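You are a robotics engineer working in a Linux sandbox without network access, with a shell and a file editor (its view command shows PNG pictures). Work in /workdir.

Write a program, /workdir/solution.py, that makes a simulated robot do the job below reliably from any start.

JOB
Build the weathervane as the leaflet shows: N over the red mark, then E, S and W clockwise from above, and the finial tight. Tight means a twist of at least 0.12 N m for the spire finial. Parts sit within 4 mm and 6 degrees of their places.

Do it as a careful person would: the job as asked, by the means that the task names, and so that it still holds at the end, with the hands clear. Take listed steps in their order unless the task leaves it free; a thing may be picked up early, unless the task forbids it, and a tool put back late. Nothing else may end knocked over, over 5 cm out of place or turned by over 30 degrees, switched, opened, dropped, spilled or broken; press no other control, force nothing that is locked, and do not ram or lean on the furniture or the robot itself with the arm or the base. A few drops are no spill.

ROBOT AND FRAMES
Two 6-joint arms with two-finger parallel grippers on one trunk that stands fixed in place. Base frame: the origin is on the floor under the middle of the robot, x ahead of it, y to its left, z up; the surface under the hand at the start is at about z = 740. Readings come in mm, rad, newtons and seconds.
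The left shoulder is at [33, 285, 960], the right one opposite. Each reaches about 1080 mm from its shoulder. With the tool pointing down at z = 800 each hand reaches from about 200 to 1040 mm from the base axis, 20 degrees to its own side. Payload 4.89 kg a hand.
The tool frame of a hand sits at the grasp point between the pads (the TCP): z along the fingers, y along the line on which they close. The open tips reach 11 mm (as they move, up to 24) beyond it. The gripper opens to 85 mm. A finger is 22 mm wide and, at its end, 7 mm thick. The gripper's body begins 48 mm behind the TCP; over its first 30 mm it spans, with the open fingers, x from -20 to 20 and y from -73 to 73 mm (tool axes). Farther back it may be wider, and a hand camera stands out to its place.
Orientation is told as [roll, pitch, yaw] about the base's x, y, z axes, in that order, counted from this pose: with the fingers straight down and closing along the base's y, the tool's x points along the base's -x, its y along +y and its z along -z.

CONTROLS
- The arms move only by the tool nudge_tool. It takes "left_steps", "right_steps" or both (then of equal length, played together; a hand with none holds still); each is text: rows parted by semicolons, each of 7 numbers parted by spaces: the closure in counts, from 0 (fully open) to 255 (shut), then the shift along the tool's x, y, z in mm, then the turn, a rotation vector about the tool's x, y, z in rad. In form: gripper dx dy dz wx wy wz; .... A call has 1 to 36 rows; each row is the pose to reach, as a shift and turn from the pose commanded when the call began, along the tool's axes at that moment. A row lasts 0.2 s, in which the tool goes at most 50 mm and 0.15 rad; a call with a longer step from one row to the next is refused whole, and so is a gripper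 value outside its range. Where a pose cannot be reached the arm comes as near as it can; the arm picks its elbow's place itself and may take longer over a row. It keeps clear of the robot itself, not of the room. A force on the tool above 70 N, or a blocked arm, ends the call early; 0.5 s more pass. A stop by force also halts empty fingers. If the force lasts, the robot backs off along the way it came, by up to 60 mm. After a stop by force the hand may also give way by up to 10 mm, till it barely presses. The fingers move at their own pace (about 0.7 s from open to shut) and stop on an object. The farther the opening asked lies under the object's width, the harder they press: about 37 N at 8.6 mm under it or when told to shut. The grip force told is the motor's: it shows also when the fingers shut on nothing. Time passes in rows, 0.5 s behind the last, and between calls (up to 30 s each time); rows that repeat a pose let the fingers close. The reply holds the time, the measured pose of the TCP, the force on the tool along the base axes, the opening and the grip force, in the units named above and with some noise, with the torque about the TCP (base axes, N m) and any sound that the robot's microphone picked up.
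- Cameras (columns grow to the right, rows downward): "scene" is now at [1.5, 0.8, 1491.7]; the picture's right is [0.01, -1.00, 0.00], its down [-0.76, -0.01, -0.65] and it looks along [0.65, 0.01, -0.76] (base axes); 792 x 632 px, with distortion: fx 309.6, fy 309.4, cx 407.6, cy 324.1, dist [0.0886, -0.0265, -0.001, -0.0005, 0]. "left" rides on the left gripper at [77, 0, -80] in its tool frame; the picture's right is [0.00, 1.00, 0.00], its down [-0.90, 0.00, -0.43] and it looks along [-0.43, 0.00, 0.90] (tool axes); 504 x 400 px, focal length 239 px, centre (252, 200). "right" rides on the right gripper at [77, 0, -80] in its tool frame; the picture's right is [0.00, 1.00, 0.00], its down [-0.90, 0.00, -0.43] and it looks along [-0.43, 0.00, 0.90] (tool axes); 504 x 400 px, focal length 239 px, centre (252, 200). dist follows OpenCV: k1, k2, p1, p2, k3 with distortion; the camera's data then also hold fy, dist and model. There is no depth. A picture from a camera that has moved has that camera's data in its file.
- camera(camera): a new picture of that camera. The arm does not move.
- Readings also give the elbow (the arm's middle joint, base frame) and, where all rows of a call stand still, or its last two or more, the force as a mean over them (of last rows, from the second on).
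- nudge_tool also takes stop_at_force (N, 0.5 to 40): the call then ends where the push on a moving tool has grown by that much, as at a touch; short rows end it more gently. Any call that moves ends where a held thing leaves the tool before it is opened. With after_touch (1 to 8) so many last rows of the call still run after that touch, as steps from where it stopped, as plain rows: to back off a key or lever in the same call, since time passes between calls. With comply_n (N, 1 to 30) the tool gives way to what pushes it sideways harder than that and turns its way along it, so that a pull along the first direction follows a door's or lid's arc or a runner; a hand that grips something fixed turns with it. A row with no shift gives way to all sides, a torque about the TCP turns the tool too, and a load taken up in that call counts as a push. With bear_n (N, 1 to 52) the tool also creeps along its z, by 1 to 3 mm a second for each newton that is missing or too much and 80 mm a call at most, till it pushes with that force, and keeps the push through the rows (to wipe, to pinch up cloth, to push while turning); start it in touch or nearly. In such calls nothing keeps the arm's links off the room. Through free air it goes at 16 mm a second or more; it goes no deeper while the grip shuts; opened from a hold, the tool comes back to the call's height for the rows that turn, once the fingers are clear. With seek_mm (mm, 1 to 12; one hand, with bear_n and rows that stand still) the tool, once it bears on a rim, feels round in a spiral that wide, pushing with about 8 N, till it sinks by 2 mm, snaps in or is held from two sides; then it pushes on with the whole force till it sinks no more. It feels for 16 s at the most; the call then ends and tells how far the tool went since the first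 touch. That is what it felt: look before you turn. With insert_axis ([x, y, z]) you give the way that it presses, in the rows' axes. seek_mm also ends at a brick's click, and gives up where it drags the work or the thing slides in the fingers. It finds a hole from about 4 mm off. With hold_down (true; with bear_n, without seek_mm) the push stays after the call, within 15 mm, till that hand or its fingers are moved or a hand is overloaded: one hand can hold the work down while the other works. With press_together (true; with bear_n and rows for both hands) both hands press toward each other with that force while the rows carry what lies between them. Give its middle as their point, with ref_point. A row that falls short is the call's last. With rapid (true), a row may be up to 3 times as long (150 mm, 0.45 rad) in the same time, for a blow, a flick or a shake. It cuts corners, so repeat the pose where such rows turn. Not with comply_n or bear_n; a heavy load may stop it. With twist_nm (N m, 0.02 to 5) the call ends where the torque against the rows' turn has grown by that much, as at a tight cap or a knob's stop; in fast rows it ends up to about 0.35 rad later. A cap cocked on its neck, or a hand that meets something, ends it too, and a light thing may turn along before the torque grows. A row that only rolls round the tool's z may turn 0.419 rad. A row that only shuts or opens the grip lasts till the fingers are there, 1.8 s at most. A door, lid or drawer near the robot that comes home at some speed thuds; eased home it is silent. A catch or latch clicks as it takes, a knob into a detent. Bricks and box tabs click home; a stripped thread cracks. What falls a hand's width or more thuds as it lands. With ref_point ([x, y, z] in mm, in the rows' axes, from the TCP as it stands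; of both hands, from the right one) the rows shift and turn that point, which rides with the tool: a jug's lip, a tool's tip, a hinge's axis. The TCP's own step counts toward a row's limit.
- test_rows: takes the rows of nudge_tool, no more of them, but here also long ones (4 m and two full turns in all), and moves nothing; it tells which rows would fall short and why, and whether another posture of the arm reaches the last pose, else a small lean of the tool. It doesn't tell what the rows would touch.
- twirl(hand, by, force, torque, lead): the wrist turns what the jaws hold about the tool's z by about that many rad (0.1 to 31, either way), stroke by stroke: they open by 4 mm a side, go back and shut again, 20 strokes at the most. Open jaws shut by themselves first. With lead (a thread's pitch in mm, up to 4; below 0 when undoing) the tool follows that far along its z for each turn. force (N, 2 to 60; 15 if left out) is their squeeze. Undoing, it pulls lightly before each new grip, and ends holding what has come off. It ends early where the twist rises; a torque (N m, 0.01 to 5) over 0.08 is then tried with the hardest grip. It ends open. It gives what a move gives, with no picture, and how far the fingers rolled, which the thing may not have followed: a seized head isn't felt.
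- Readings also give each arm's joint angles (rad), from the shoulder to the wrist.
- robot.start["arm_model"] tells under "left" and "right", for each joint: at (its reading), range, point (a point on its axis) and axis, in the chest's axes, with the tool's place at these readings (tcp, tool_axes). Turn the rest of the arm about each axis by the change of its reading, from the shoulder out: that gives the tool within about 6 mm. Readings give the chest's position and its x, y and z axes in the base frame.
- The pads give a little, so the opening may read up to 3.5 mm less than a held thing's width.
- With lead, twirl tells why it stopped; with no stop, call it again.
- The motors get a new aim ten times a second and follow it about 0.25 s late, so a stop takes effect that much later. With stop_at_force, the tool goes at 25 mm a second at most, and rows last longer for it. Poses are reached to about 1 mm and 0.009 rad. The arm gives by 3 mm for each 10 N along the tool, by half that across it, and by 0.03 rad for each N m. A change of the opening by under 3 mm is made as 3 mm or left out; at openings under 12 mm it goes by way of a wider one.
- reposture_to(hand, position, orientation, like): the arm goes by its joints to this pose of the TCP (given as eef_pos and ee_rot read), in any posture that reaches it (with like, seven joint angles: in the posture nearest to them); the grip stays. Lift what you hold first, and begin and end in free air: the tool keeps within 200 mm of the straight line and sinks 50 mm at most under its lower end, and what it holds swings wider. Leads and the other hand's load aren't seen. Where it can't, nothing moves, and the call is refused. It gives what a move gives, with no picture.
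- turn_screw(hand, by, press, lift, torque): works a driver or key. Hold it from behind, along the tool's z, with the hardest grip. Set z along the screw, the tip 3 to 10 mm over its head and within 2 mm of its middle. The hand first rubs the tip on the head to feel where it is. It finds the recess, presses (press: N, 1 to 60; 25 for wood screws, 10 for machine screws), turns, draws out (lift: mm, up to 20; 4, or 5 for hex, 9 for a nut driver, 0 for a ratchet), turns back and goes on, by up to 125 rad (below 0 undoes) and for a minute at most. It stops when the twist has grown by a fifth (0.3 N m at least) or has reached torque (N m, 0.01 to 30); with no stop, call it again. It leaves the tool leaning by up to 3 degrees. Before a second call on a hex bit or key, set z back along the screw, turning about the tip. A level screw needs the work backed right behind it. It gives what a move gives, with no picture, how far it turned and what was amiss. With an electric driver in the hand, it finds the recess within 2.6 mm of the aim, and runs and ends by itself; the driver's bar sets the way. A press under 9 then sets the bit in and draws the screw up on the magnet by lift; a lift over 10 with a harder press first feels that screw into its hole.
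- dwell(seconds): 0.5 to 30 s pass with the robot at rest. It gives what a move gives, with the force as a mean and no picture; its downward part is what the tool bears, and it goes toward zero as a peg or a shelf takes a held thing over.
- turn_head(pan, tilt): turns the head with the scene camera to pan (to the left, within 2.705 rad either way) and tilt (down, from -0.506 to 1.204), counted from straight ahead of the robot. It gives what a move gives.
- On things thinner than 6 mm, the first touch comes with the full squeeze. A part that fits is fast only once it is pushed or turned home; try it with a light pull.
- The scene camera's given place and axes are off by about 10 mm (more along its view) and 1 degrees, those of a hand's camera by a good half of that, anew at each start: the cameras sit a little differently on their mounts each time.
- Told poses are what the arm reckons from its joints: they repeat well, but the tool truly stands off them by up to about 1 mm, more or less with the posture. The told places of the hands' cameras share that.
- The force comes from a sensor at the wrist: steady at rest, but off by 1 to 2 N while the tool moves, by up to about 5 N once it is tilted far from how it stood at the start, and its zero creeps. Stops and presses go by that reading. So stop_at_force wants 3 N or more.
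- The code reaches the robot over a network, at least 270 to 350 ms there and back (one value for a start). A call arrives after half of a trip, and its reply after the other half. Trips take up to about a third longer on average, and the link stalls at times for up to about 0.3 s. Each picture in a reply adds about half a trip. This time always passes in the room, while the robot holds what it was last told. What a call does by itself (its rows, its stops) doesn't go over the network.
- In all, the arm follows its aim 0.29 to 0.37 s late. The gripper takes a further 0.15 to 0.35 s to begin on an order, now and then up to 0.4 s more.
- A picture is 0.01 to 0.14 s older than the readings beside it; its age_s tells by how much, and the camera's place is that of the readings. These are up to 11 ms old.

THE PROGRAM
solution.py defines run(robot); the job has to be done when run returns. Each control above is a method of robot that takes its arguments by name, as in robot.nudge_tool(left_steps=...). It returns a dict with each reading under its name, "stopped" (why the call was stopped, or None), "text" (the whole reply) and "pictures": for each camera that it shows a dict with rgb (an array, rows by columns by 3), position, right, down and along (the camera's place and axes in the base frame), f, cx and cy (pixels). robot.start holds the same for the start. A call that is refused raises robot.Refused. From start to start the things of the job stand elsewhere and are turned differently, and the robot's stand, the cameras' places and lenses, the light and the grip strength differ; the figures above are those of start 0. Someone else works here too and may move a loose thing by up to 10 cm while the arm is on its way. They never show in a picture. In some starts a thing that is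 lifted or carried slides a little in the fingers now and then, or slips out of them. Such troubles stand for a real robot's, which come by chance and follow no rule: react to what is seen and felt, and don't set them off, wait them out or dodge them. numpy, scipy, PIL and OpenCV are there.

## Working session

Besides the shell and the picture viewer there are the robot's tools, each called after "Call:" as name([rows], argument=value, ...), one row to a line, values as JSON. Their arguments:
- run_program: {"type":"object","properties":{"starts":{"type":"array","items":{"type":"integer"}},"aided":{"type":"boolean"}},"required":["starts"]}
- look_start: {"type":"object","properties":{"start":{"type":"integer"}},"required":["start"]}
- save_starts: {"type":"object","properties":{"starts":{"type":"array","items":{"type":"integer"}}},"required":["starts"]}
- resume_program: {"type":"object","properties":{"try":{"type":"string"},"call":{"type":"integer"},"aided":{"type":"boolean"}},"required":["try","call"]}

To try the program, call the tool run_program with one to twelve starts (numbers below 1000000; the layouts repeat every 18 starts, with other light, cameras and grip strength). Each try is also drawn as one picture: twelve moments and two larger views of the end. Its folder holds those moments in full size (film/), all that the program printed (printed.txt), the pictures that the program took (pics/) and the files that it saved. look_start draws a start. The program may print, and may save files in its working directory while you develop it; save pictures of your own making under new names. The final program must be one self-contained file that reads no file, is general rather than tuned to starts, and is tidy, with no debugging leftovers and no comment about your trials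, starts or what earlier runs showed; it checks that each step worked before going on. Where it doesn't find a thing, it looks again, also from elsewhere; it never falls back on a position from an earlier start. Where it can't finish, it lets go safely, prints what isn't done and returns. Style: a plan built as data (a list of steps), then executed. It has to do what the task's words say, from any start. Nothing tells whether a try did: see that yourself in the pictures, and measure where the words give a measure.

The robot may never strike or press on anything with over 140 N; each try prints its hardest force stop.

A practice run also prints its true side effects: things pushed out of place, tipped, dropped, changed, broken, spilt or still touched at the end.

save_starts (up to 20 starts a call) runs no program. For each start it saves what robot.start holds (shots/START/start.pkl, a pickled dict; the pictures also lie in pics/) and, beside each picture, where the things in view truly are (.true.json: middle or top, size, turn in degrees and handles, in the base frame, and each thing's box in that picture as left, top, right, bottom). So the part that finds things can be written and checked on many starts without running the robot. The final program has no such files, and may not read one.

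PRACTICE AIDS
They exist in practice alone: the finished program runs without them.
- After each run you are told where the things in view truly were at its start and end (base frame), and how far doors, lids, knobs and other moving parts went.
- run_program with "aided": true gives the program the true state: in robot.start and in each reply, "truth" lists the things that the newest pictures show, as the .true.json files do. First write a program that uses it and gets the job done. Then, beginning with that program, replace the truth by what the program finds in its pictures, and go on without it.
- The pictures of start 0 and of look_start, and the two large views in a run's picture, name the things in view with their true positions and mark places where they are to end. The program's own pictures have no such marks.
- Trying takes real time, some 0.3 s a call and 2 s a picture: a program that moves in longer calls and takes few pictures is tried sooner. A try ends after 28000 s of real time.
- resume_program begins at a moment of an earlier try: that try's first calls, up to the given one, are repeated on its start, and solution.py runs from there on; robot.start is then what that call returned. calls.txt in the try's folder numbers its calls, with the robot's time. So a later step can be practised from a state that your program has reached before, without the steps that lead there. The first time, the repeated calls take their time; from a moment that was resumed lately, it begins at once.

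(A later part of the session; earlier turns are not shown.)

```bash
cd /workdir/dev && cat s3_vision.py
```

```text
# ---------------------------------------------------------------- pictures

MOUNT = shift(77, 0, -80.4) @ turn("y", -25.49) @ turn("z", 90)
Thing = namedtuple("Thing", "shape frame")
Outline = namedtuple("Outline", "points pixels normals paints")


def ramp(values, low, high):
    return np.clip((values - low) / (high - low), 0, 1)


class Camera:
    """What is learnt of a hand camera: its offset from the told place, and the table's colour in it."""

    def __init__(self):
        self.correction = np.eye(4)
        self.tone = np.zeros(3, np.float32)

    def balance(self, views):
        spots = np.array(list(product(range(400, 1000, 15), range(-500, 500, 15), [TABLE])))
        colours = np.log(np.vstack([view.read(view.smooth, spots)[view.sees(spots)] for view in views]) + 6)
        self.tone = np.median(colours - colours[:, 1:2], axis=0) + np.median(colours[:, 1])


class View:
    """A picture of a hand camera, with the hand's pose and opening at that moment."""

    def __init__(self, picture, camera, tcp, gap):
        self.smooth = cv2.GaussianBlur(picture["rgb"].astype(np.float32), (0, 0), 0.6)
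        self.size = np.array(self.smooth.shape[1::-1])
        self.focal = picture["f"]
        self.centre = np.array([picture["cx"], picture["cy"]]) - 0.5
        axes = np.c_[picture["right"], picture["down"], picture["along"]]
        self.tool = pose(axes @ MOUNT[:3, :3].T, tcp)
        self.camera = camera
        self.hand = [Thing(hand_shape(round(gap)), self.tool)]

    @property
    def frame(self):
        return self.tool @ MOUNT @ self.camera.correction

    def project(self, local):
        """Pixels of points in the camera's frame."""
        return local[..., :2] / np.maximum(local[..., 2:], 5) * self.focal + self.centre

    def pixels(self, points):
        return self.project(carried(inverse(self.frame), points))

    def rays(self, pixels):
        return unit(np.c_[(pixels - self.centre) / self.focal, np.ones(len(pixels))]) @ self.frame[:3, :3].T

    def read(self, image, points):
        columns, rows = np.clip(self.pixels(points).round(), 0, self.size - 1).astype(int).T
        return image[rows, columns]

    def sees(self, points):
        return self.read(self.open, points) > 0

    def cover(self, things):
        """The pixels that the things' solids cover, for each paint."""
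        masks = np.zeros((len(PAINTS), *self.size[::-1]), np.uint8)
        for shape, frame in things:
            for solid in shape.solids:
                local = carried(inverse(self.frame) @ frame, solid.points)
                if local[:, 2].max() > 20:
                    corners = cv2.convexHull(self.project(local).round().astype(np.int32))
                    cv2.fillConvexPoly(masks[PAINTS.index(solid.paint)], corners, 1)
        return masks

    @property
    def open(self):
        """The pixels that show the room rather than the hand."""
        hidden = cv2.dilate(self.cover(self.hand).max(0), np.ones((5, 5)))
        return np.pad(1 - hidden[1:-1, 1:-1], 1)

    @cached_property
    def paints(self):
        """For each paint and pixel, how much the pixel looks like that paint, from 0 to 1."""
        r, light, b = np.moveaxis(np.log(self.smooth + 6) - self.camera.tone, 2, 0)
        warm, yellow = r - light, light - b
        green = ramp(-warm, 0.14, 0.28) * ramp(yellow, -0.2, -0.1)
        red = ramp(warm - 1.2 * yellow, 0.25, 0.45)
        copper = ramp(warm - 0.7 * yellow, 0.05, 0.12) * ramp(warm, 0.14, 0.22) * (1 - red)
        brass = ramp(yellow - warm, 0.08, 0.18) * ramp(yellow, 0.12, 0.22) * (1 - green)
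        plain = np.clip(1 - green - red - copper - brass, 0, 1)
        dark = plain * ramp(-light, 0.5, 0.8) * ramp(-warm - yellow, -0.4, -0.25)
        wood = (plain - dark) * ramp(warm + yellow, 0.08, 0.18)
        grey = plain - dark - wood
        around = cv2.medianBlur(self.smooth[:, :, 1].astype(np.uint8), 81) + 6.0
        white = grey * ramp(0.3 * np.log((self.smooth[:, :, 1] + 6) / around) - yellow, 0.04, 0.08)
        steel = grey * ramp(-warm - yellow, 0.05, 0.12) * ramp(-light, -0.1, 0.1)
        sheet = grey * ramp(-yellow, 0.02, 0.05) * ramp(light, -0.3, -0.1)
        ink = cv2.morphologyEx(self.smooth[:, :, 1], cv2.MORPH_BLACKHAT, np.ones((7, 7))) > 20
        paper = cv2.morphologyEx(sheet, cv2.MORPH_CLOSE, np.ones((9, 9)))
        paper *= ramp(cv2.GaussianBlur(paper * ink, (0, 0), 20), 0.005, 0.02)
        closed = cv2.morphologyEx(light, cv2.MORPH_CLOSE, np.ones((31, 31)))
        hole = ramp(closed - light, 0.25, 0.55) * ramp(-light, 0.6, 1.0)
        return np.array([wood, copper * (1 - hole / 2), brass, green, red, dark, white, steel, paper, hole],
                        np.float32)

    def evidence(self, others):
        """What speaks for and against each paint; nothing where the hand or other things are seen."""
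        masks = np.array([cv2.dilate(mask, np.ones((5, 5))) for mask in self.cover(others)])
        return (self.paints - 0.3) * self.open * (1 - np.minimum(2 * (masks * self.paints).max(0), 1))

    def cast(self, things, pixels):
        """For each pixel the distance to the first solid of the things, and that solid."""
        rays = self.rays(pixels)
        depth, first = np.full(len(rays), np.inf), np.full(len(rays), None)
        for shape, frame in (*self.hand, *things):
            eye, local = carried(inverse(frame), self.frame[:3, 3]), rays @ frame[:3, :3]
            for solid in shape.in_line(eye, local):
                entry = solid.entry(eye, local)
                first[entry < depth] = solid
                depth = np.minimum(depth, entry)
        return depth, first

    def outline(self, thing, others):
        """Visible points of the thing's outlines, with their outward normals in the picture."""
        to_camera = inverse(self.frame) @ thing.frame
        eye = inverse(to_camera)[:3, 3]
        points, normals, solids = [], [], []
        for solid in thing.shape.solids:
            local = carried(to_camera, solid.points)
            if local[:, 2].min() < 10 or not solid.shows(eye):
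                continue
            pixels = self.project(local)
            a = cv2.convexHull(pixels.astype(np.float32), returnPoints=False)[:, 0]
            b = np.roll(a, -1)
            lengths = np.linalg.norm(pixels[b] - pixels[a], axis=1)
            ends = np.cumsum(lengths)
            marks = np.arange(1, ends[-1], max(2, ends[-1] / 250))
            edge = np.searchsorted(ends, marks)
            share = ((ends[edge] - marks) / lengths[edge])[:, None]
            points.append(solid.points[a[edge]] * share + solid.points[b[edge]] * (1 - share))
            normals.append(unit(pixels[b[edge]] - pixels[a[edge]])[:, ::-1] * (1, -1))
            solids += [solid] * len(edge)
        if not solids:
            return None
        points, normals, solids = np.vstack(points), np.vstack(normals), np.array(solids)
        pixels = self.project(carried(to_camera, points))
        depth, met = self.cast([thing, *others], np.vstack([pixels - 0.4 * normals, pixels + 2 * normals]))
        count = len(points)
        keep = (met[:count] == solids) & [not b or b.paint != a.paint for a, b in zip(solids, met[count:])]
        keep &= ((depth[count:] > np.linalg.norm(points - eye, axis=1) - 6)
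                 | [s.facing is not None for s in solids])
        keep &= ((pixels > 3) & (pixels < self.size - 4)).all(1)
        paints = np.array([PAINTS.index(s.paint) for s in solids])
        return Outline(points[keep], pixels[keep], normals[keep], paints[keep]) if keep.any() else None

    def edges(self, line, reach):
        """How far along its normal each outline point's edge lies, and how clear that edge is."""
        steps = np.arange(-reach - 3, reach + 3.1, 0.5)
        spots = (line.pixels[:, None] + line.normals[:, None] * steps[:, None]).astype(np.float32)
        colour = cv2.remap(self.smooth, spots, None, cv2.INTER_CUBIC, borderMode=cv2.BORDER_REPLICATE)
        change = colour[:, 7:-5] - colour[:, 5:-7]
        grey = change.mean(2, keepdims=True)
        strength = np.sqrt(grey[..., 0] ** 2 + 4 * ((change - grey) ** 2).sum(2))
        columns, rows = np.moveaxis(np.clip(spots.round(), 0, self.size - 1).astype(int), 2, 0)
        paint = self.paints[line.paints[:, None], rows, columns]
        inside = np.maximum(paint[:, 2:-10], paint[:, 4:-8])
        trust = 0.1 + np.clip(inside - np.minimum(paint[:, 9:-3], paint[:, 12:]), 0, 1)
        steps, each = steps[6:-6], np.arange(len(spots))
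        peak = (strength[:, 1:-1] >= np.maximum(strength[:, :-2], strength[:, 2:]))
        merit = (np.sqrt(strength) * trust * np.exp(-(steps / reach) ** 2))[:, 1:-1] * peak
        best = 1 + merit.argmax(1)
        before, top, after = (strength[each, best + k] for k in (-1, 0, 1))
        offset = steps[best] + 0.25 * np.clip((before - after) / np.minimum(before - 2 * top + after, -1e-6), -1, 1)
        return offset, peak.any(1) * ramp(top, 0, 8) ** 2 * np.minimum(2 * trust[each, best], 1)


@lru_cache(maxsize=None)
def hand_shape(gap):
    return Shape([Solid(corners, "dark") for corners in box_corners(np.delete(hand_boxes(gap), (3, 4, 5), axis=0))])


# ---------------------------------------------------------------- fitting

def fit(thing, views, others, slack, pivot=None, reaches=(6, 4, 3, 2), camera=None):
    """The pose that lays the thing's outlines on the pictures' edges, and the share of them that match.

    slack holds the expected shifts and turns along the pivot's axes. A given camera is calibrated too.
    """
    shape, frame = thing
    pivot = frame @ shift(*shape.middle) if pivot is None else pivot
    stiffness = 1 / np.r_[slack[:3], np.radians(slack[3:]), 8, 8, 8, 0.012, 0.012, 0.012] ** 2
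    moved, matched = np.zeros(6), 0.0
    for reach in reaches:
        rows = []
        for view in views:
            line = view.outline(Thing(shape, frame), others)
            if line:
                local = carried(inverse(view.frame) @ frame, line.points)
                pull = np.c_[line.normals, -(line.normals * local[:, :2]).sum(1) / local[:, 2]]
                pull *= view.focal / local[:, 2:]
                to_pivot = inverse(pivot @ screw(moved)) @ view.frame
                along = pull @ to_pivot[:3, :3].T
                mount = -np.c_[pull, np.cross(local, pull)] * (view.camera is camera)
                rows.append(np.c_[along, np.cross(carried(to_pivot, local), along), mount,
                                  np.transpose(view.edges(line, reach))])
        if not rows:
            return frame, 0.0
        slopes, offsets, clarity = np.split(np.vstack(rows), (12, 13), axis=1)
        offsets, clarity = offsets[:, 0], clarity[:, 0]
        so_far = np.r_[moved, unscrew(camera.correction) if camera else np.zeros(6)]
        step = np.zeros(12)
        for scale in reach / np.array([2, 2, 3, 4, 4, 4]):
            weights = 0.25 * clarity / (1 + ((offsets - slopes @ step) / scale) ** 2)
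            step = np.linalg.solve(slopes.T @ (slopes * weights[:, None]) + np.diag(stiffness),
                                   slopes.T @ (weights * offsets) - stiffness * so_far)
        moved = unscrew(screw(moved) @ screw(step[:6]))
        frame = pivot @ screw(moved) @ inverse(pivot) @ thing.frame
        if camera:
            camera.correction = camera.correction @ screw(step[6:])
        matched = np.mean(clarity * (abs(offsets - slopes @ step) < 1.2))
    return frame, matched


def support(thing, views, others):
    """The share of the thing's visible skin that shows its paint; zero if too little is in view."""
    points, normals, paints = thing.shape.skin
    points, normals = carried(thing.frame, points), normals @ thing.frame[:3, :3].T
    seen = total = 0.0
    for view in views:
        sight = view.frame[:3, 3] - points
        distance = np.linalg.norm(sight, axis=1)
        weights = np.maximum((unit(sight) * normals).sum(1), 0) * view.sees(points)
        weights *= view.cast([thing, *others], view.pixels(points))[0] > distance - 8
        seen += weights @ view.read(np.moveaxis(view.paints, 0, 2), points)[np.arange(len(points)), paints]
        total += weights.sum()
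    return seen / total if total > 10 else 0.0


def scores(shape, frames, clues):
    """For each pose, how much the clues (pairs of view and evidence) speak for the shape standing so."""
    points, normals, paints = shape.skin
    result = np.zeros(len(frames))
    for view, evidence in clues:
        relative = (inverse(view.frame) @ frames).astype(np.float32)
        x, y, z = np.moveaxis(relative[:, :3, :3] @ points.T + relative[:, :3, 3:], 1, 0)
        zoom = np.float32(view.focal) / np.maximum(z, 5)
        columns, rows = (np.clip(a * zoom + np.float32(c + 0.5), 0, n - 1).astype(np.int32)
                         for a, c, n in zip((x, y), view.centre, view.size))
        sight = -np.einsum("nji,nj->ni", relative[:, :3, :3], relative[:, :3, 3]) - shape.middle
        result += (np.maximum(unit(sight) @ normals.T, 0) * evidence[paints, rows, columns]).sum(1)
    return result


def jiggled(frames, middle, spread, random):
    """The poses shifted and turned at random about a point of theirs, along the room's axes."""
    steps = random.normal(size=(len(frames), 6)) * spread
    result = frames.copy()
    result[:, :3, :3] = Rotation.from_rotvec(steps[:, 3:], degrees=True).as_matrix() @ frames[:, :3, :3]
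    result[:, :3, 3] += steps[:, :3] + (frames - result)[:, :3, :3] @ middle
    return result


def anneal(shape, frames, clues, spread):
    """The best pose that grows out of the given ones by ever finer random changes, and its score."""
    random = np.random.default_rng(0)
    for share in (1, 0.7, 0.5, 0.35, 0.25, 0.15, 0.1):
        frames = frames[np.argsort(-scores(shape, frames, clues))[:20]]
        quarters = [frames[:3] @ shift(*shape.middle) @ turn("z", a) @ shift(*-shape.middle) for a in (90, 180, 270)]
        parents = np.repeat(np.vstack([frames, *quarters]), 10, axis=0)
        frames = np.vstack([frames, *quarters, jiggled(parents, shape.middle, share * np.array(spread), random)])
    final = scores(shape, frames, clues)
    return frames[final.argmax()], final.max()


def sightings(shape, clues, spots, count):
    """The spots of a grid where most views show the paint of the shape's first solid."""
    solid = shape.solids[0]
    flat = spots.reshape(-1, 3)
    votes = sum(view.read(evidence[PAINTS.index(solid.paint)], flat) for view, evidence in clues)
    blur = solid.radius / 3 / np.linalg.norm(spots[1, 0, 0] - spots[0, 0, 0])
    votes = cv2.GaussianBlur(np.maximum(votes, 0).reshape(spots.shape[:3]), (0, 0), blur).ravel()
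    found = []
    while len(found) < count and votes.max() > 0.1:
        found.append(flat[votes.argmax()])
        votes[np.linalg.norm((flat - found[-1])[:, :2], axis=1) < max(30, solid.radius)] = 0
    return found


def bore_seen(globe, views):
    """The globe's pose with its bore on the dark spot that the views show; None if they show none."""
    shape, frame = globe
    centred = frame @ shift(*shape.middle)
    count = np.arange(2000)
    heights, angles = count / 1000 - 0.9995, count * np.pi * (3 - np.sqrt(5))
    axes = np.c_[np.sqrt(1 - heights[:, None] ** 2) * np.c_[np.cos(angles), np.sin(angles)], heights]
    apart = np.degrees(np.arccos(np.clip(axes @ axes.T, -1, 1)))
    core, rim = apart < 11, (apart > 21) & (apart < 30)
    spot = core / core.sum(1, keepdims=True) - 3 * rim / rim.sum(1, keepdims=True)
    votes, clearest = np.zeros((2, len(axes)))
    for view, end in product(views, (1, -1)):
        points = centred[:3, 3] + end * axes * (shape.middle[2] - 1)
        square = ramp(end * (unit(view.frame[:3, 3] - points) * axes).sum(1), 0.35, 0.55)
        dark = np.where(view.sees(points), view.read(view.paints[PAINTS.index("hole")], points), 1)
        clearest = np.maximum(clearest, square * (spot @ dark))
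        votes += square * view.sees(points) * (np.maximum(spot @ dark, 0) - 0.2)
    best = votes.argmax()
    note("bore", votes[best], clearest[best])  # dev
    if votes[best] < 0.3 or clearest[best] < 0.65:
        return None
    axis = np.maximum(votes - 0.6 * votes[best], 0) * (apart[best] < 15) @ axes
    return pointed(centred, axis * np.sign(axis @ frame[:3, 2])) @ shift(*-shape.middle)


def measured(load, view, others):
    """A held thing with its pose in the hand as the view shows it. It can slide and turn between the pads."""
    shape, held = load
    pivot = view.tool @ shift(z=10)

    def refined(frame):
        middle = pose(view.tool[:3, :3], carried(frame, shape.middle))
        frame, matched = fit(Thing(shape, frame), [view], others, (1.5, 0.3, 1.5, 0.3, 3, 0.3), middle)
        return matched * support(Thing(shape, frame), [view], others), frame

    merit, frame = refined(view.tool @ held)
    note("load", merit, unscrew(inverse(pivot) @ frame @ inverse(held) @ inverse(view.tool) @ pivot) * [1, 1, 1, 57, 57, 57])  # dev
    offsets = range(-15, 16, 3)
    slides = np.array([shift(x, 0, z) @ turn("y", a) for a in range(-60, 61, 5) for x in offsets for z in offsets])
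    starts = pivot @ slides @ inverse(pivot) @ view.tool @ held
    for start in starts[np.argsort(-scores(shape, starts, [(view, view.evidence(others))]))[:12:3]]:
        better, other = refined(start)
        if better > max(merit + 0.05 + difference(other, frame)[1] / 500, 0.4):
            merit, frame = better, other
            note("  slid", merit, unscrew(inverse(pivot) @ frame @ inverse(held) @ inverse(view.tool) @ pivot) * [1, 1, 1, 57, 57, 57])  # dev
    return Thing(shape, inverse(view.tool) @ frame)
```

```bash
cd /workdir/dev && cat s4_arm.py
```

```text
# ---------------------------------------------------------------- arms

SIDE = {"left": 1, "right": -1}
FULL_GAP = 85.0
Skeleton = namedtuple("Skeleton", "roll spare balls")


def arm_skeleton(hand, tool):
    """The wrist roll in rad, the reach to spare and balls (x, y, z, radius) that cover the arm; None if out of reach."""
    side = SIDE[hand]
    base = np.array([60.0, 420.0 * side, 960.0])
    pointing = tool[:3, 2]
    wrist = tool[:3, 3] - 242 * pointing
    radius = np.linalg.norm((wrist - base)[:2])
    if radius < 200:
        return None
    swing = np.radians(heading(wrist - base)) + side * np.arcsin(134 / radius)
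    ahead = np.array([np.cos(swing), np.sin(swing), 0.0])
    across = np.cross(UP, ahead)
    link = np.cross(pointing, across)
    if np.linalg.norm(link) < 0.3:
        return None
    link = unit(link)
    knuckle = wrist - 100 * link
    out, high = (knuckle - base) @ ahead, knuckle[2] - base[2]
    span = np.hypot(out, high)
    if not 220 < span < 816.9:
        return None
    rise = np.arctan2(high, out) + np.arccos((425 ** 2 + span ** 2 - 392 ** 2) / (850 * span))
    level = np.cross(link, pointing)
    roll = np.arctan2(np.cross(level, tool[:3, 1]) @ pointing, level @ tool[:3, 1])
    if abs(roll) > 2.9:
        return None
    inward = -side * across
    elbow = base + 425 * (np.cos(rise) * ahead + np.sin(rise) * UP)
    links = ((base + 138 * inward, elbow + 138 * inward, 70, 8),
             (elbow + 150 * inward, elbow, 70, 4),
             (elbow, knuckle - 127 * inward, 52, 10),
             (knuckle - 140 * inward, knuckle, 52, 5),
             (knuckle - 15 * link, wrist, 52, 4),
             (wrist - 15 * pointing, wrist + 95 * pointing, 48, 4))
    return Skeleton(roll, 818 - span, np.vstack([np.c_[np.linspace(a, b, n), np.full(n, r)] for a, b, r, n in links]))


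def tip_reach(gap):
    """How far the finger tips stand beyond the TCP at this opening."""
    return 24 - 13 * min(1.0, max(gap, 0.0) / FULL_GAP) ** 2.4


def hand_boxes(gap):
    """Boxes (low corner, high corner) that cover the hand, in the tool frame."""
    tip, half = tip_reach(gap), gap / 2
    boxes = [((-20, -27, -64), (20, 27, -48)), ((-20, -43, -110), (20, 43, -62)),
             ((-38, -38, -150), (38, 38, -100)), ((-53, -19, -122), (-27, 19, -81)),
             ((62, -13, -114), (92, 13, -81)), ((35, -6, -125), (66, 6, -98))]
    finger = [((-11, half, tip - 38), (11, half + 7.5, tip)),
              ((-8, half, tip - 44), (8, half + 15, tip - 5)),
              ((-16, half + 1, tip - 58), (16, half + 20, tip - 36)),
              ((-16, half + 10, tip - 62), (16, half + 33, tip - 42)),
              ((-20, 8 + half / 3, -95), (20, 60 + half / 3, tip - 56))]
    boxes += finger + [((a[0], -b[1], a[2]), (b[0], -a[1], b[2])) for a, b in finger]
    return np.array(boxes, float)


def box_corners(boxes):
    picks = np.array(list(product((0, 1), repeat=3)))
    return boxes[:, picks, np.arange(3)]


class Obstacles:
    """What an arm has to keep clear of: the things, the table, the walls beyond it and the other arm."""

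    def __init__(self, things, table, floor, other_arm):
        self.floor = floor
        self.points = np.vstack([np.zeros((1, 3))] + [carried(frame, shape.surface) for shape, frame in things])
        self.tree = cKDTree(self.points)
        self.other_arm = other_arm
        self.low, self.high = np.array([-200, table[0, 1] - 150]), table[1] + 25

    def to_boxes(self, frame, boxes):
        """The distance from each box to the nearest thing or the table, up to 25 mm."""
        corners = box_corners(boxes)
        least = np.minimum(carried(frame, corners)[:, :, 2].min(1) - self.floor, 25)
        low, high = corners.min((0, 1)) - 25, corners.max((0, 1)) + 25
        near = self.tree.query_ball_point(carried(frame, (low + high) / 2), np.linalg.norm(high - low) / 2)
        local = carried(inverse(frame), self.points[near])
        local = local[((local > low) & (local < high)).all(1)]
        if len(local):
            outside = np.maximum(np.maximum(boxes[:, :1] - local, local - boxes[:, 1:]), 0)
            least = np.minimum(least, np.sqrt((outside ** 2).sum(2).min(1)))
        return least

    def to_arm(self, hand, tool):
        """The arm's clearance less a margin; minus infinity where it cannot reach."""
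        skeleton = arm_skeleton(hand, tool)
        if skeleton is None:
            return -np.inf
        balls = skeleton.balls
        things = np.minimum(self.tree.query(balls[:, :3], distance_upper_bound=120)[0], balls[:, 2] - TABLE)
        things = (things - balls[:, 3]).min()
        balls = np.vstack([balls, hand_balls(tool)])
        walls = (np.minimum(balls[:, :2] - self.low, self.high - balls[:, :2]) - balls[:, 3:]).min()
        trunk = (np.linalg.norm(balls[-15:, :2], axis=1) - balls[-15:, 3]).min() - 170
        apart = np.linalg.norm(balls[:, None, :3] - self.other_arm[:, :3], axis=2)
        apart = (apart - balls[:, 3:] - self.other_arm[:, 3]).min()
        return min(things - 8, walls, trunk, apart - 15, skeleton.spare)

    def clearances(self, hand, tool, gap, load=None):
        """The clearances of the arm, of each of the hand's boxes and of the load's."""
        arm = self.to_arm(hand, tool)
        if arm == -np.inf:
            return np.array([arm])
        carrying = self.to_boxes(tool @ load.frame, load.shape.boxes) if load else []
        return np.r_[arm, self.to_boxes(tool, hand_boxes(gap)), carrying]

    def tightness(self, hand, tools, gap):
        """A cost that grows as the hand passes closer to things; infinite where it is too close."""
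        least = 25.0
        for tool in tools:
            least = np.minimum(least, self.clearances(hand, tool, gap))
            if least.min() < 1:
                return np.inf
        return np.sum(20 / least - 0.8)

    def way(self, hand, start, goal, gap, load, room):
        """The shortest of some ways between two poses that leaves this much room, as a list of poses; or None."""
        def exits(tool):
            lifts = [(0, 0, height) for height in (880, 950, 1020, 1090, 1160)]
            lifts += [(x, y, 1060) for x, y in ((150, 0), (-150, 0), (0, 150), (0, -150))]
            return [shift(x, y, height - tool[2, 3]) @ tool for x, y, height in lifts if height > tool[2, 3] + 10]

        groups = [[start, goal], exits(start),
                  [pose(tool[:3, :3], (600, 150 * SIDE[hand], 1100)) for tool in (start, goal, tool_pose(UP))],
                  exits(goal)]
        stops = [tool for group in groups for tool in group]
        margins = [self.clearances(hand, tool, gap, load) - 1 for tool in (start, goal)]

        def clear(tool):
            """Near its ends a way may be as tight as they are."""
            eased = [margin + room / 150 * np.dot(difference(end, tool), (1, 2)) for end, margin in zip(stops, margins)]
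            return (self.clearances(hand, tool, gap, load) > np.minimum(np.minimum(*eased), room)).all()

        @lru_cache(maxsize=None)
        def leg(a, b):
            poses = route(hand, stops[a], stops[b], 15)
            if poses and all(map(clear, poses)):
                poses = route(hand, stops[a], stops[b])
                return poses and poses + poses[-1:]
            return None

        def legs(chain):
            return list(zip(chain, chain[1:]))

        bounds = np.cumsum([len(group) for group in groups])
        chains = [[0, *filter(None, picks), 1] for picks in product(*([0, *range(*span)] for span in legs(bounds)))]
        for chain in sorted(chains, key=lambda c: sum(np.linalg.norm((stops[a] - stops[b])[:3, 3]) + 20
                                                      for a, b in legs(c))):
            if leg(*chain[:2]) and leg(*chain[-2:]) and all(leg(*ends) for ends in legs(chain)):
                return [tool for ends in legs(chain) for tool in leg(*ends)]
        return None


def backed(hand, tool, distance):
    """The tool drawn back along its fingers by so much, or as far as the arm reaches."""
    tools = (tool @ shift(z=-back) for back in np.linspace(distance, 0, 6))
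    return next((other for other in tools if arm_skeleton(hand, other)), tool)


def hand_balls(tool):
    return np.c_[carried(tool, [(0, 0, -45), (20, 0, -100)]), (80, 80)]


def arm_balls(hand, tool):
    skeleton = arm_skeleton(hand, tool)
    return np.vstack([hand_balls(tool)] + ([skeleton.balls] if skeleton else []))


def route(hand, start, goal, step=45.0):
    """Poses along a straight line, turning the way round that the wrist allows; None if none does."""
    swing = unscrew(pose(goal[:3, :3] @ start[:3, :3].T))[3:]
    for spin in (0, -np.sign(swing[2]) * 2 * np.pi):
        def at(share):
            rotation = Rotation.from_rotvec(spin * share * UP) * Rotation.from_rotvec(swing * share)
            return pose(rotation.as_matrix() @ start[:3, :3], start[:3, 3] + share * (goal - start)[:3, 3])
        fastest = max(difference(at(s), at(s + 0.05))[1] for s in np.arange(0, 1, 0.05)) * 20
        count = max(1, int(np.ceil(max(difference(start, goal)[0] / step, fastest / 7.8))))
        poses = [at((i + 1) / count) for i in range(count)]
        skeletons = [arm_skeleton(hand, p) for p in poses]
        if all(skeletons) and np.all(np.abs(np.diff([s.roll for s in skeletons])) < 1):
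            return poses
    return None


class Arm:
    """One arm: its readings, its camera, what it holds, and its elementary moves."""

    def __init__(self, robot, hand):
        self.robot = robot
        self.hand = hand
        self.readings = robot.start
        self.aim = self.tool
        self.closure = 0
        self.camera = Camera()
        self.load = None
        self.width = 0.0

    @property
    def tool(self):
        rotation = Rotation.from_euler("xyz", self.readings[self.hand + "_ee_rot"]).as_matrix()
        return pose(rotation, self.readings[self.hand + "_eef_pos"]) @ turn("y", 180)

    @property
    def gap(self):
        return self.readings[self.hand + "_finger_gap"]

    @property
    def force(self):
        return np.array(self.readings[self.hand + "_wrist_force"])

    def play(self, poses, **options):
        """Runs through the poses; returns why the arm was stopped, or None."""
        while poses:
            steps = [unscrew(inverse(self.aim) @ p) for p in poses[:20]]
            rows = "; ".join(" ".join([str(self.closure)] + [f"{v:.5f}" for v in s]) for s in steps)
            self.readings = self.robot.nudge_tool(**{self.hand + "_steps": rows}, **options)
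            self.aim, poses = poses[len(steps) - 1], poses[len(steps):]
            off, askew = difference(self.aim, self.tool)
            if self.load and self.gap < self.width - 4:
                note(self.hand, "LOST", self.gap, self.tool[:3, 3], self.readings["stopped"])  # dev
                self.aim, self.load = self.tool, None
                raise Trouble("the part left the fingers")
            if self.readings["stopped"] or off > 8 or askew > 3:
                note(self.hand, "stop", re.sub("; the commanded.*|stopped in | .(left|right) hand.|on the tool changed.*", "", self.readings["stopped"] or ""), unscrew(inverse(self.aim) @ self.tool)[:3], self.force)  # dev
                self.aim = self.tool
                return self.readings["stopped"] or "the arm fell short"
            if not options and not poses:
                self.aim = between(self.aim, self.tool, 0.25)
        return None

    def line(self, goal, step=30.0, **options):
        distance, angle = difference(self.aim, goal)
        count = max(1, int(np.ceil(max(distance / step, angle / 7.8))))
        return self.play([between(self.aim, goal, (i + 1) / count) for i in range(count)] + [goal], **options)

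    def rest(self):
        """The force on the tool, as a mean at a standstill."""
        self.readings = self.robot.dwell(seconds=0.5)
        return self.force

    def set_gap(self, gap):
        self.closure = int(np.clip(round(255 * (1 - gap / FULL_GAP)), 0, 255))
        self.play([self.aim])

    def view(self):
        picture = self.robot.camera(camera=self.hand)
        keep(self, picture)  # dev
        return View(picture["pictures"][self.hand], self.camera, self.tool[:3, 3], self.gap)
```

```bash
cd /workdir/dev && cat s5_world.py s6_grips.py s7_look.py
```

```text
# ---------------------------------------------------------------- the bench

FAIR, GOOD = 0.3, 0.55
UPRIGHT = [np.eye(4)]
ANYHOW = UPRIGHT + [turn("x", 90), turn("x", -90), turn("y", 90), turn("y", -90), turn("x", 180)]


@lru_cache(maxsize=None)
def telltale(name):
    """The solids by which a thing is sought. What a board's pegs hold tells its ends apart."""
    if name not in FLAT[1:]:
        return SHAPES[name]
    return Shape(SHAPES[name].solids[:1]
                 + [SHAPES[names[0]].solids[0].placed(place) for names, place in STOCK.get(name, ())])


def levelled(name, frame):
    """The pose with the last errors taken out if the thing is seen to stand on the table or on a board."""
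    middle = SHAPES[name].middle
    for other in symmetries(name):
        level = pointed(frame @ other @ shift(*middle), UP) @ shift(*-middle)
        for floor in (TABLE, TABLE + 18):
            if abs(level[2, 3] - floor) < 2 and difference(level, frame @ other)[1] < (7 if name in GLOBES else 3):
                return shift(z=floor - level[2, 3]) @ level
    return frame


class Bench:
    """Where the things on the table are, as far as the pictures have shown it."""

    def __init__(self):
        self.frames = {}
        self.mounted = []
        self.last_seen = {}
        self.table = np.array([[250.0, -540.0], [1030.0, 540.0]])

    def find_edges(self, views):
        """Moves the bounds of the table top, which begin at a safe guess, to where its colour ends."""
        for end, axis, lines in ((1, 0, range(950, 1400, 4)), (1, 1, range(480, 850, 4)),
                                 (0, 0, range(100, 500, 4)), (0, 1, range(-900, -450, 4))):
            along = range(400, 1000, 10) if axis else range(-300, 500, 10)
            spots = np.array(list(product(lines, along, [TABLE])))[:, [axis, 1 - axis, 2]]
            outward = np.eye(3)[axis] * (12 if end else -12)
            steps, counts = np.zeros((2, len(spots)))
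            for view in views:
                r, light, b = np.moveaxis(np.log(cv2.blur(view.smooth, (3, 3)) + 6) - view.camera.tone, 2, 0)
                table = np.exp(-((r - b) / 0.08) ** 2 - (light / 0.6) ** 2)
                seen = view.sees(spots - outward) & view.sees(spots + outward)
                steps += seen * (view.read(table, spots - outward) - view.read(table, spots + outward))
                counts += seen
            contrast = steps.reshape(len(lines), -1).sum(1) / (counts.reshape(len(lines), -1).sum(1) + 10)
            if contrast.max() > 0.2:
                self.table[end, axis] = lines[contrast.argmax()]

    def things(self, but=(), changed=()):
        frames = {**self.frames, **dict(changed)}
        return [Thing(SHAPES[name], frame) for name, frame in frames.items() if name not in but]

    def moved(self, name, frame):
        """The poses that change if a thing stands so: the foot carries what is mounted on it."""
        riders = self.mounted if name == "foot" else []
        return {name: frame, **{rider: frame @ inverse(self.frames[name]) @ self.frames[rider] for rider in riders}}

    def enter(self, name, frame):
        """Takes note of a thing's pose, and that the table reaches at least as far as a thing that stands flat."""
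        self.frames.update(self.moved(name, frame))
        self.last_seen[name] = frame[:3, 3]
        if name in FLAT:
            corners = np.vstack([carried(frame, SHAPES[name].points)[:, :2], self.table])
            self.table = np.array([corners.min(0), corners.max(0)])

    def refine(self, name, frame, views, but=(), slack=None):
        """The fitted pose, and how well it explains the pictures, from 0 to 1."""
        changed = self.moved(name, frame)
        slack = slack or ((20, 20, 0.3, 0.01, 0.01, 5) if name in FLAT else (5, 5, 5, 8, 8, 8))
        reaches = (24, 24, 16, 12, 8, 5, 3, 2) if name in FLAT[1:] else (6, 4, 3, 2)
        others = self.things([name, *but], changed)
        frame, matched = fit(Thing(SHAPES[name], frame), views, others, slack, reaches=reaches)
        return frame, matched * support(Thing(telltale(name), frame), views, self.things([name, *but, *STOCK], changed))

    def update(self, name, views, slack=None):
        """Fits a thing anew to fresh views, trying other postures too where there is doubt."""
        frame, merit = self.refine(name, self.frames[name], views, slack=slack)
        note("update", len(views), merit, np.array(difference(frame, self.frames[name])), against(name, frame))  # dev
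        if merit < GOOD and not slack and name not in GLOBES:
            clues = [(view, view.evidence(self.things([name, *STOCK]))) for view in views]
            for start in self.settle(name, carried(frame, SHAPES[name].middle), clues, ANYHOW)[:3]:
                other, better = self.refine(name, start, views)
                note("  other", better, np.array(difference(other, frame)), against(name, other))  # dev
                if better > merit + 0.03:
                    frame, merit = other, better
        if merit < FAIR:
            raise Trouble(f"the {name} is not where it was")
        self.enter(name, levelled(name, frame))

    def check(self, views):
        """Forgets the parts that are gone from their places, and follows the larger things to their new ones."""
        for name in [name for name in self.frames if name not in self.mounted]:
            frame, merit = self.refine(name, self.frames[name], views)
            note("check", merit, against(name, frame))  # dev
            if merit > FAIR and difference(frame, self.frames[name])[0] > 4:
                self.enter(name, frame)
            if merit < GOOD and name in FLAT:
                self.find([name], views, least=merit + 0.1)
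            elif merit < FAIR:
                del self.frames[name]

    def free_spots(self):
        """Some spots of the table in easy reach that are far from everything."""
        spots = np.array(list(product(range(420, 860, 20), range(-440, 460, 20), [TABLE])))
        tree = cKDTree(np.vstack([carried(frame, shape.surface)[:, :2] for shape, frame in self.things()]))
        room = np.minimum(tree.query(spots[:, :2])[0], np.minimum(spots[:, :2] - self.table[0],
                                                                    self.table[1] - spots[:, :2]).min(1))
        chosen = []
        for _ in range(4):
            chosen.append(spots[room.argmax()])
            room[np.linalg.norm(spots - chosen[-1], axis=1) < 120] = 0
        return chosen

    def places(self, names, clues):
        """Where to try for such things: on the pegs that usually hold them, and where their paint is seen."""
        shape, flat = telltale(names[0]), names[0] in FLAT
        places = [carried(self.frames[board] @ place, shape.middle) for board in STOCK if board in self.frames
                  for held, place in STOCK[board] if names[0] in held]
        axes = [np.arange(low, high, 10 if flat else 4) for low, high in self.table.T]
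        heights = TABLE + np.array([shape.middle[2]] if flat else (6, 18, 30, 42, 54))
        spots = np.stack(np.meshgrid(*axes, heights, indexing="ij"), axis=3)
        return places + [spot for spot in sightings(shape, clues, spots, 3 if flat else 8)
                         if all(np.linalg.norm(spot - place) > 25 for place in places)]

    def settle(self, name, place, clues, postures):
        """The pose near a place that the clues speak for most, for each posture."""
        shape = telltale(name)
        size = shape.solids[0].radius
        spread = (size / 8, size / 8, 0, 0, 0, 8) if name in FLAT else (4, 4, 4, 7, 7, 10)
        random = np.random.default_rng(0)
        found = []
        for posture in UPRIGHT if name in FLAT else postures:
            frames = np.array([shift(*place) @ turn("z", yaw) @ posture @ shift(*-shape.middle)
                               for yaw in range(0, 360, 6)])
            frames = jiggled(np.repeat(frames, 12, axis=0), shape.middle, spread, random)
            found.append(anneal(shape, frames, clues, spread))
        return [frame for frame, _ in sorted(found, key=lambda pair: -pair[1])]

    def find(self, names, views, postures=UPRIGHT, least=FAIR):
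        """Looks all over the table for things that resemble each other; returns those that it found."""
        clues = [(view, view.evidence(self.things([*names, *STOCK]))) for view in views]
        tries = [[max((self.refine(name, frame, views, names)
                       for frame in self.settle(name, place, clues, postures)[:3]), key=lambda pair: pair[1])
                  for name in names] for place in self.places(names, clues)]
        rows = []
        for row in sorted(tries, key=lambda row: -max(merit for _, merit in row)):
            if all(np.linalg.norm((row[0][0] - kept[0][0])[:3, 3]) > 40 for kept in rows):
                rows.append(row)
        merits = np.array([[merit for _, merit in row] for row in rows]).reshape(-1, len(names))
        found = {names[k]: rows[i][k][0] for i, k in zip(*linear_sum_assignment(-merits)) if merits[i, k] > least}
        for name, frame in found.items():
            self.enter(name, frame)
        note("find", names, merits.max(0) if merits.size else None, [against(n, f) for n, f in found.items()])  # dev
        return found


def read_letter(frame, views):
    """Which letter the arm at this pose bears; None if no view shows it from the side."""
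    view = max(views, key=lambda v: abs(unit(v.frame[:3, 3] - carried(frame, (64, 0, 27))) @ frame[:3, 1]))
    spots = np.array(list(product(range(45, 84), [0], range(12, 48))), float)
    seen = view.sees(carried(frame, spots))
    if abs(unit(view.frame[:3, 3] - carried(frame, (64, 0, 27))) @ frame[:3, 1]) < 0.4 or seen.mean() < 0.8:
        return None
    drawn = {name: np.any([solid.holds(spots) for solid in SHAPES[name].solids], axis=0) for name in LETTERS}
    likeness = {name: max(np.corrcoef(drawn[name][seen], -np.log(6 + view.read(
        view.smooth[:, :, 1], carried(frame, spots[seen] + (dx, 0, dz)))))[0, 1]
        for dx, dz in product(range(-2, 3), range(-3, 4))) for name in LETTERS}
    note("letter", (100 * np.array(list(likeness.values()))).astype(int))  # dev
    return max(likeness, key=likeness.get) if max(likeness.values()) > 0.45 else None


# ---------------------------------------------------------------- grips

Grip = namedtuple("Grip", "cost tool width")


def pinch(cost, point, facing, slant, width, floor):
    """A grip on a point of a part, drawn back till the finger tips stand at the floor's height."""
    lean = np.radians(slant)
    lowest = point[2] - tip_reach(width) * np.cos(lean) - 11 * abs(np.sin(lean))
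    return Grip(cost, tool_pose(point, facing, slant) @ shift(z=-max(0, floor - lowest) / np.cos(lean)), width)


def rolled(grip, *turns):
    """The same grip for a part that lies turned so."""
    return [grip._replace(cost=grip.cost + 30, tool=frame @ grip.tool) for frame in turns]


@lru_cache(maxsize=None)
def grips(name):
    """The tool poses in which a part can be held, in its own frame."""
    if name in GLOBES:
        width, back = (56, 7) if name == "large globe" else (39, 11)
        return [Grip(abs(slant) / 8, tool_pose(SHAPES[name].middle, 0, slant) @ shift(z=-back), width)
                for slant in (0, 20, 30, 37, 44, 52, 65, 80, -52, -65, -80)]
    if name == "hub":
        return [pinch(slant / 8 + floor, (0, 0, 14), 0, slant, 77, floor)
                for slant in (0, 20, 35, 42, 50) for floor in (3, 6, 9)]
    if name in LETTERS:
        return [pinch(slant / 3 + 2 + floor / 6, (21, 0, 6), facing, slant, 12, floor)
                for facing in (0, 180) for slant in (0, 10, 15) for floor in (-11, -6)]
    if name == "arrow":
        return [pinch(abs(slant) / 3 + floor, (0, 0, 22), facing, slant, 17, floor)
                for facing in (0, 180) for slant in (0, 15, -15) for floor in (3, 9)]
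    if name == "ring":
        return [pinch(abs(slant) / 3, (0, 0, 6), 0, slant, 22, 1.8) for slant in (0, 15)]
    return [pinch(0, (0, 0, 6), 0, 0, 23, 2)]


def opening(width):
    return min(FULL_GAP, width + 12)


def awkwardness(hand, tool):
    """A cost for a pose that turns the wrist far or lies across the other arm's side."""
    skeleton = arm_skeleton(hand, tool)
    if skeleton is None:
        return np.inf
    return skeleton.roll ** 2 + max(0, -SIDE[hand] * tool[1, 3]) / 25


def easiest(hand, frames, grip, tightness, limit):
    """The part's pose among the frames that suits the grip best, with its cost; no pose if none is under the limit."""
    best = (limit, None)
    for cost, k in sorted((awkwardness(hand, frame @ grip.tool), k) for k, frame in enumerate(frames)):
        if cost >= best[0]:
            break
        best = min(best, (cost + tightness(frames[k] @ grip.tool), frames[k]), key=lambda pair: pair[0])
    return best


def view_pose(target, distance, facing, slant):
    """The tool pose that shows the target between the middle of the picture and the side away from the fingers."""
    tool = tool_pose((0, 0, 0), facing, slant)
    dip = np.radians(12 + slant / 4)
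    return shift(*(target - carried(tool, MOUNT[:3, 3] + distance * np.array([-np.sin(dip), 0, np.cos(dip)])))) @ tool
# ---------------------------------------------------------------- looking round

KINDS = [["globe board"], ["letter board"], ["arrow"], list(LETTERS), ["hub"], ["large globe"], ["small globe"],
         ["finial"], ["ring"]]
OVER_ALL, OVER_PARTS = 1030.0, 830.0


def parking(hand):
    return [tool_pose((450, SIDE[hand] * y, 1180)) for y in range(460, 270, -20)]


class Scout:
    """Moves the arms through free air and keeps the knowledge of the bench up to date."""

    def __init__(self, robot):
        self.arms = [Arm(robot, hand) for hand in SIDE]
        self.bench = Bench()
        self.floor = OVER_ALL
        DEV["builder"] = self  # dev

    def other(self, arm):
        return self.arms[arm is self.arms[0]]

    def obstacles(self, arm, other_tool, but=()):
        return Obstacles(self.bench.things(but), self.bench.table, self.floor,
                         arm_balls(self.other(arm).hand, other_tool))

    def travel(self, arm, goals, margin=0):
        """Goes to the first of the goals to which there is a clear way; tells whether there was one."""
        obstacles = self.obstacles(arm, self.other(arm).tool)
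        for room in (15, 5):
            free = (goal for goal in goals if obstacles.clearances(arm.hand, goal, arm.gap, arm.load).min() > margin)
            for goal in islice(free, 4):
                poses = obstacles.way(arm.hand, arm.aim, goal, arm.gap, arm.load, room)
                if poses:
                    stopped = arm.play(poses)
                    if stopped:
                        raise Trouble(f"the {arm.hand} arm was stopped on its way: {stopped}")
                    return True
        note("no way", arm.hand, goals[0][:3, 3])  # dev
        return False

    def park(self, arm):
        if SIDE[arm.hand] * arm.aim[1, 3] < 270 or arm.aim[2, 3] < 1170:
            self.travel(arm, parking(arm.hand), 10)

    def view(self, arm):
        """A new view. What the hand holds is measured in it, and from then on counts as a part of the hand."""
        view = arm.view()
        if arm.load:
            arm.load = measured(arm.load, view, self.bench.things())
            view.hand.append(Thing(arm.load.shape, view.tool @ arm.load.frame))
        return view

    def look(self, arm, target, distance, facing, slant):
        """A list with a view of the target as nearly from there as the arm can take it; else an empty one."""
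        self.park(self.other(arm))
        options = sorted(product(range(-180, 180, 20), (1, 0.5, 0), (1, 1.3, 1.7, 2.4)),
                         key=lambda o: abs(o[0]) / 20 + (1 - o[1]) * slant / 10 + (o[2] - 1) * 5)
        goals = [view_pose(target, distance * far, facing + aside, slant * share) for aside, share, far in options]
        return [self.view(arm)] if self.travel(arm, goals, 15) else []

    def overview(self, stations=((520, 330), (800, 300), (680, 60)), height=1090, facing=0):
        """Views of the whole table from above."""
        views = []
        for arm in sorted(self.arms, key=lambda arm: arm.aim[2, 3]):
            side = SIDE[arm.hand]
            self.park(self.other(arm))
            for x, y in stations:
                goals = [tool_pose((x - back, side * (y - back), height), side * facing, -10) for back in (0, 40, 80)]
                if self.travel(arm, goals):
                    views.append(self.view(arm))
        return views

    def calibrate(self, arm, views):
        """Learns how the arm's camera sits, from views of the foot on several sides; returns those views."""
        side, foot = SIDE[arm.hand], self.bench.frames["foot"]
        close = []
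        for height, *how in ((50, 290, 0, 0), (50, 290, 85 * side, 0), (90, 220, 35 * side, 35),
                             (90, 220, -50 * side, 35), (160, 170, -50 * side, 45), (50, 290, -85 * side, 0)):
            close += self.look(arm, carried(foot, (0, 0, height)), *how)
        own = close + [view for view in views if view.camera is arm.camera]
        foot, matched = fit(Thing(SHAPES["foot"], foot), own, [], (15, 15, 0.5, 0.01, 0.01, 5),
                            reaches=(16, 12, 8, 6, 4, 3, 2, 2), camera=arm.camera)
        note("calibrate", arm.hand, len(close), matched, unscrew(arm.camera.correction) * [1, 1, 1, 57, 57, 57], against("foot", foot))  # dev
        if matched < 0.7:
            arm.camera.correction = np.eye(4)
            raise Trouble(f"the {arm.hand} camera's pictures of the foot do not agree")
        self.bench.enter("foot", foot)
        return close

    def survey(self, facing):
        """Finds the table's edges and everything on it."""
        self.floor, self.bench = OVER_ALL, Bench()
        views = self.overview(facing=facing)
        for arm in self.arms:
            arm.camera.balance([view for view in views if view.camera is arm.camera])
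        self.bench.find_edges(views)
        for name in ("foot", "leaflet"):
            if not self.bench.find([name], views, least=0.05):
                raise Trouble(f"the {name} was not found")
        note("table", self.bench.table.ravel())  # dev
        self.floor = OVER_PARTS
        close = [view for arm in self.arms[::-1] for view in self.calibrate(arm, views)]
        views += close[::3]
        self.bench.find(["leaflet"], views)
        for names in KINDS:
            self.bench.find(names, views)
        self.seek(views)

    def take_stock(self):
        """Looks over the whole table again after something unforeseen."""
        self.floor = OVER_ALL
        views = self.overview()
        self.bench.check(views)
        self.seek(views)

    def missing(self, names):
        held = [arm.load.shape for arm in self.arms if arm.load]
        return [name for name in names if name not in self.bench.frames and SHAPES[name] not in held]

    def seek(self, views):
        """Seeks what is missing: in the given views, then round where it was last seen, then all over the table."""
        def nearby():
            places = [self.bench.last_seen[name] for name in self.missing(self.bench.last_seen)]
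            return [view for x, y, _ in places for facing, slant in ((0, 0), (50, 25), (-50, 25))
                    for view in self.look(self.arms[int(y < 0)], np.array([x, y, TABLE]), 260, facing, slant)]

        def all_over():
            return self.overview(((430, 400), (650, 420), (880, 330), (880, 80), (470, 100)), 990, 30)

        self.floor = OVER_PARTS
        for more in (lambda: views, nearby, all_over):
            fresh = more() if self.missing(SHAPES) else []
            for names in filter(None, map(self.missing, KINDS if fresh else [])):
                self.bench.find(names, fresh, ANYHOW)
        self.floor = TABLE

    def inspect(self, arm, name):
        """Measures a part from close by on two sides, or on more till a globe's bore is seen; returns the views."""
        frame, side = self.bench.frames[name], SIDE[arm.hand]
        target = carried(frame, (35, 0, 15) if name in LETTERS else SHAPES[name].middle)
        raised = target[2] > TABLE + 65
        if name in (*LETTERS, "arrow"):
            across = wrapped(heading(frame[:3, 0]) + 90, 180)
            sides = [(across, 30), (across - 90 * np.sign(across), 0)]
        else:
            sides = [(-40 * side, 45), (20 * side, 45)] if raised else [(-45 * side, 30), (45 * side, 0)]
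        arm.set_gap(FULL_GAP)
        views = [view for facing, slant in sides for view in self.look(arm, target, 160, facing, slant)]
        self.bench.update(name, views)
        if name in GLOBES and not raised:
            for facing in (45, 0, -90, 100, -140, None):
                turned = bore_seen(Thing(SHAPES[name], self.bench.frames[name]), views)
                if turned is not None:
                    self.bench.enter(name, turned)
                    self.bench.update(name, views)
                    break
                if facing is not None:
                    views += self.look(arm, target, 160, facing * side, 40)
        return views
```

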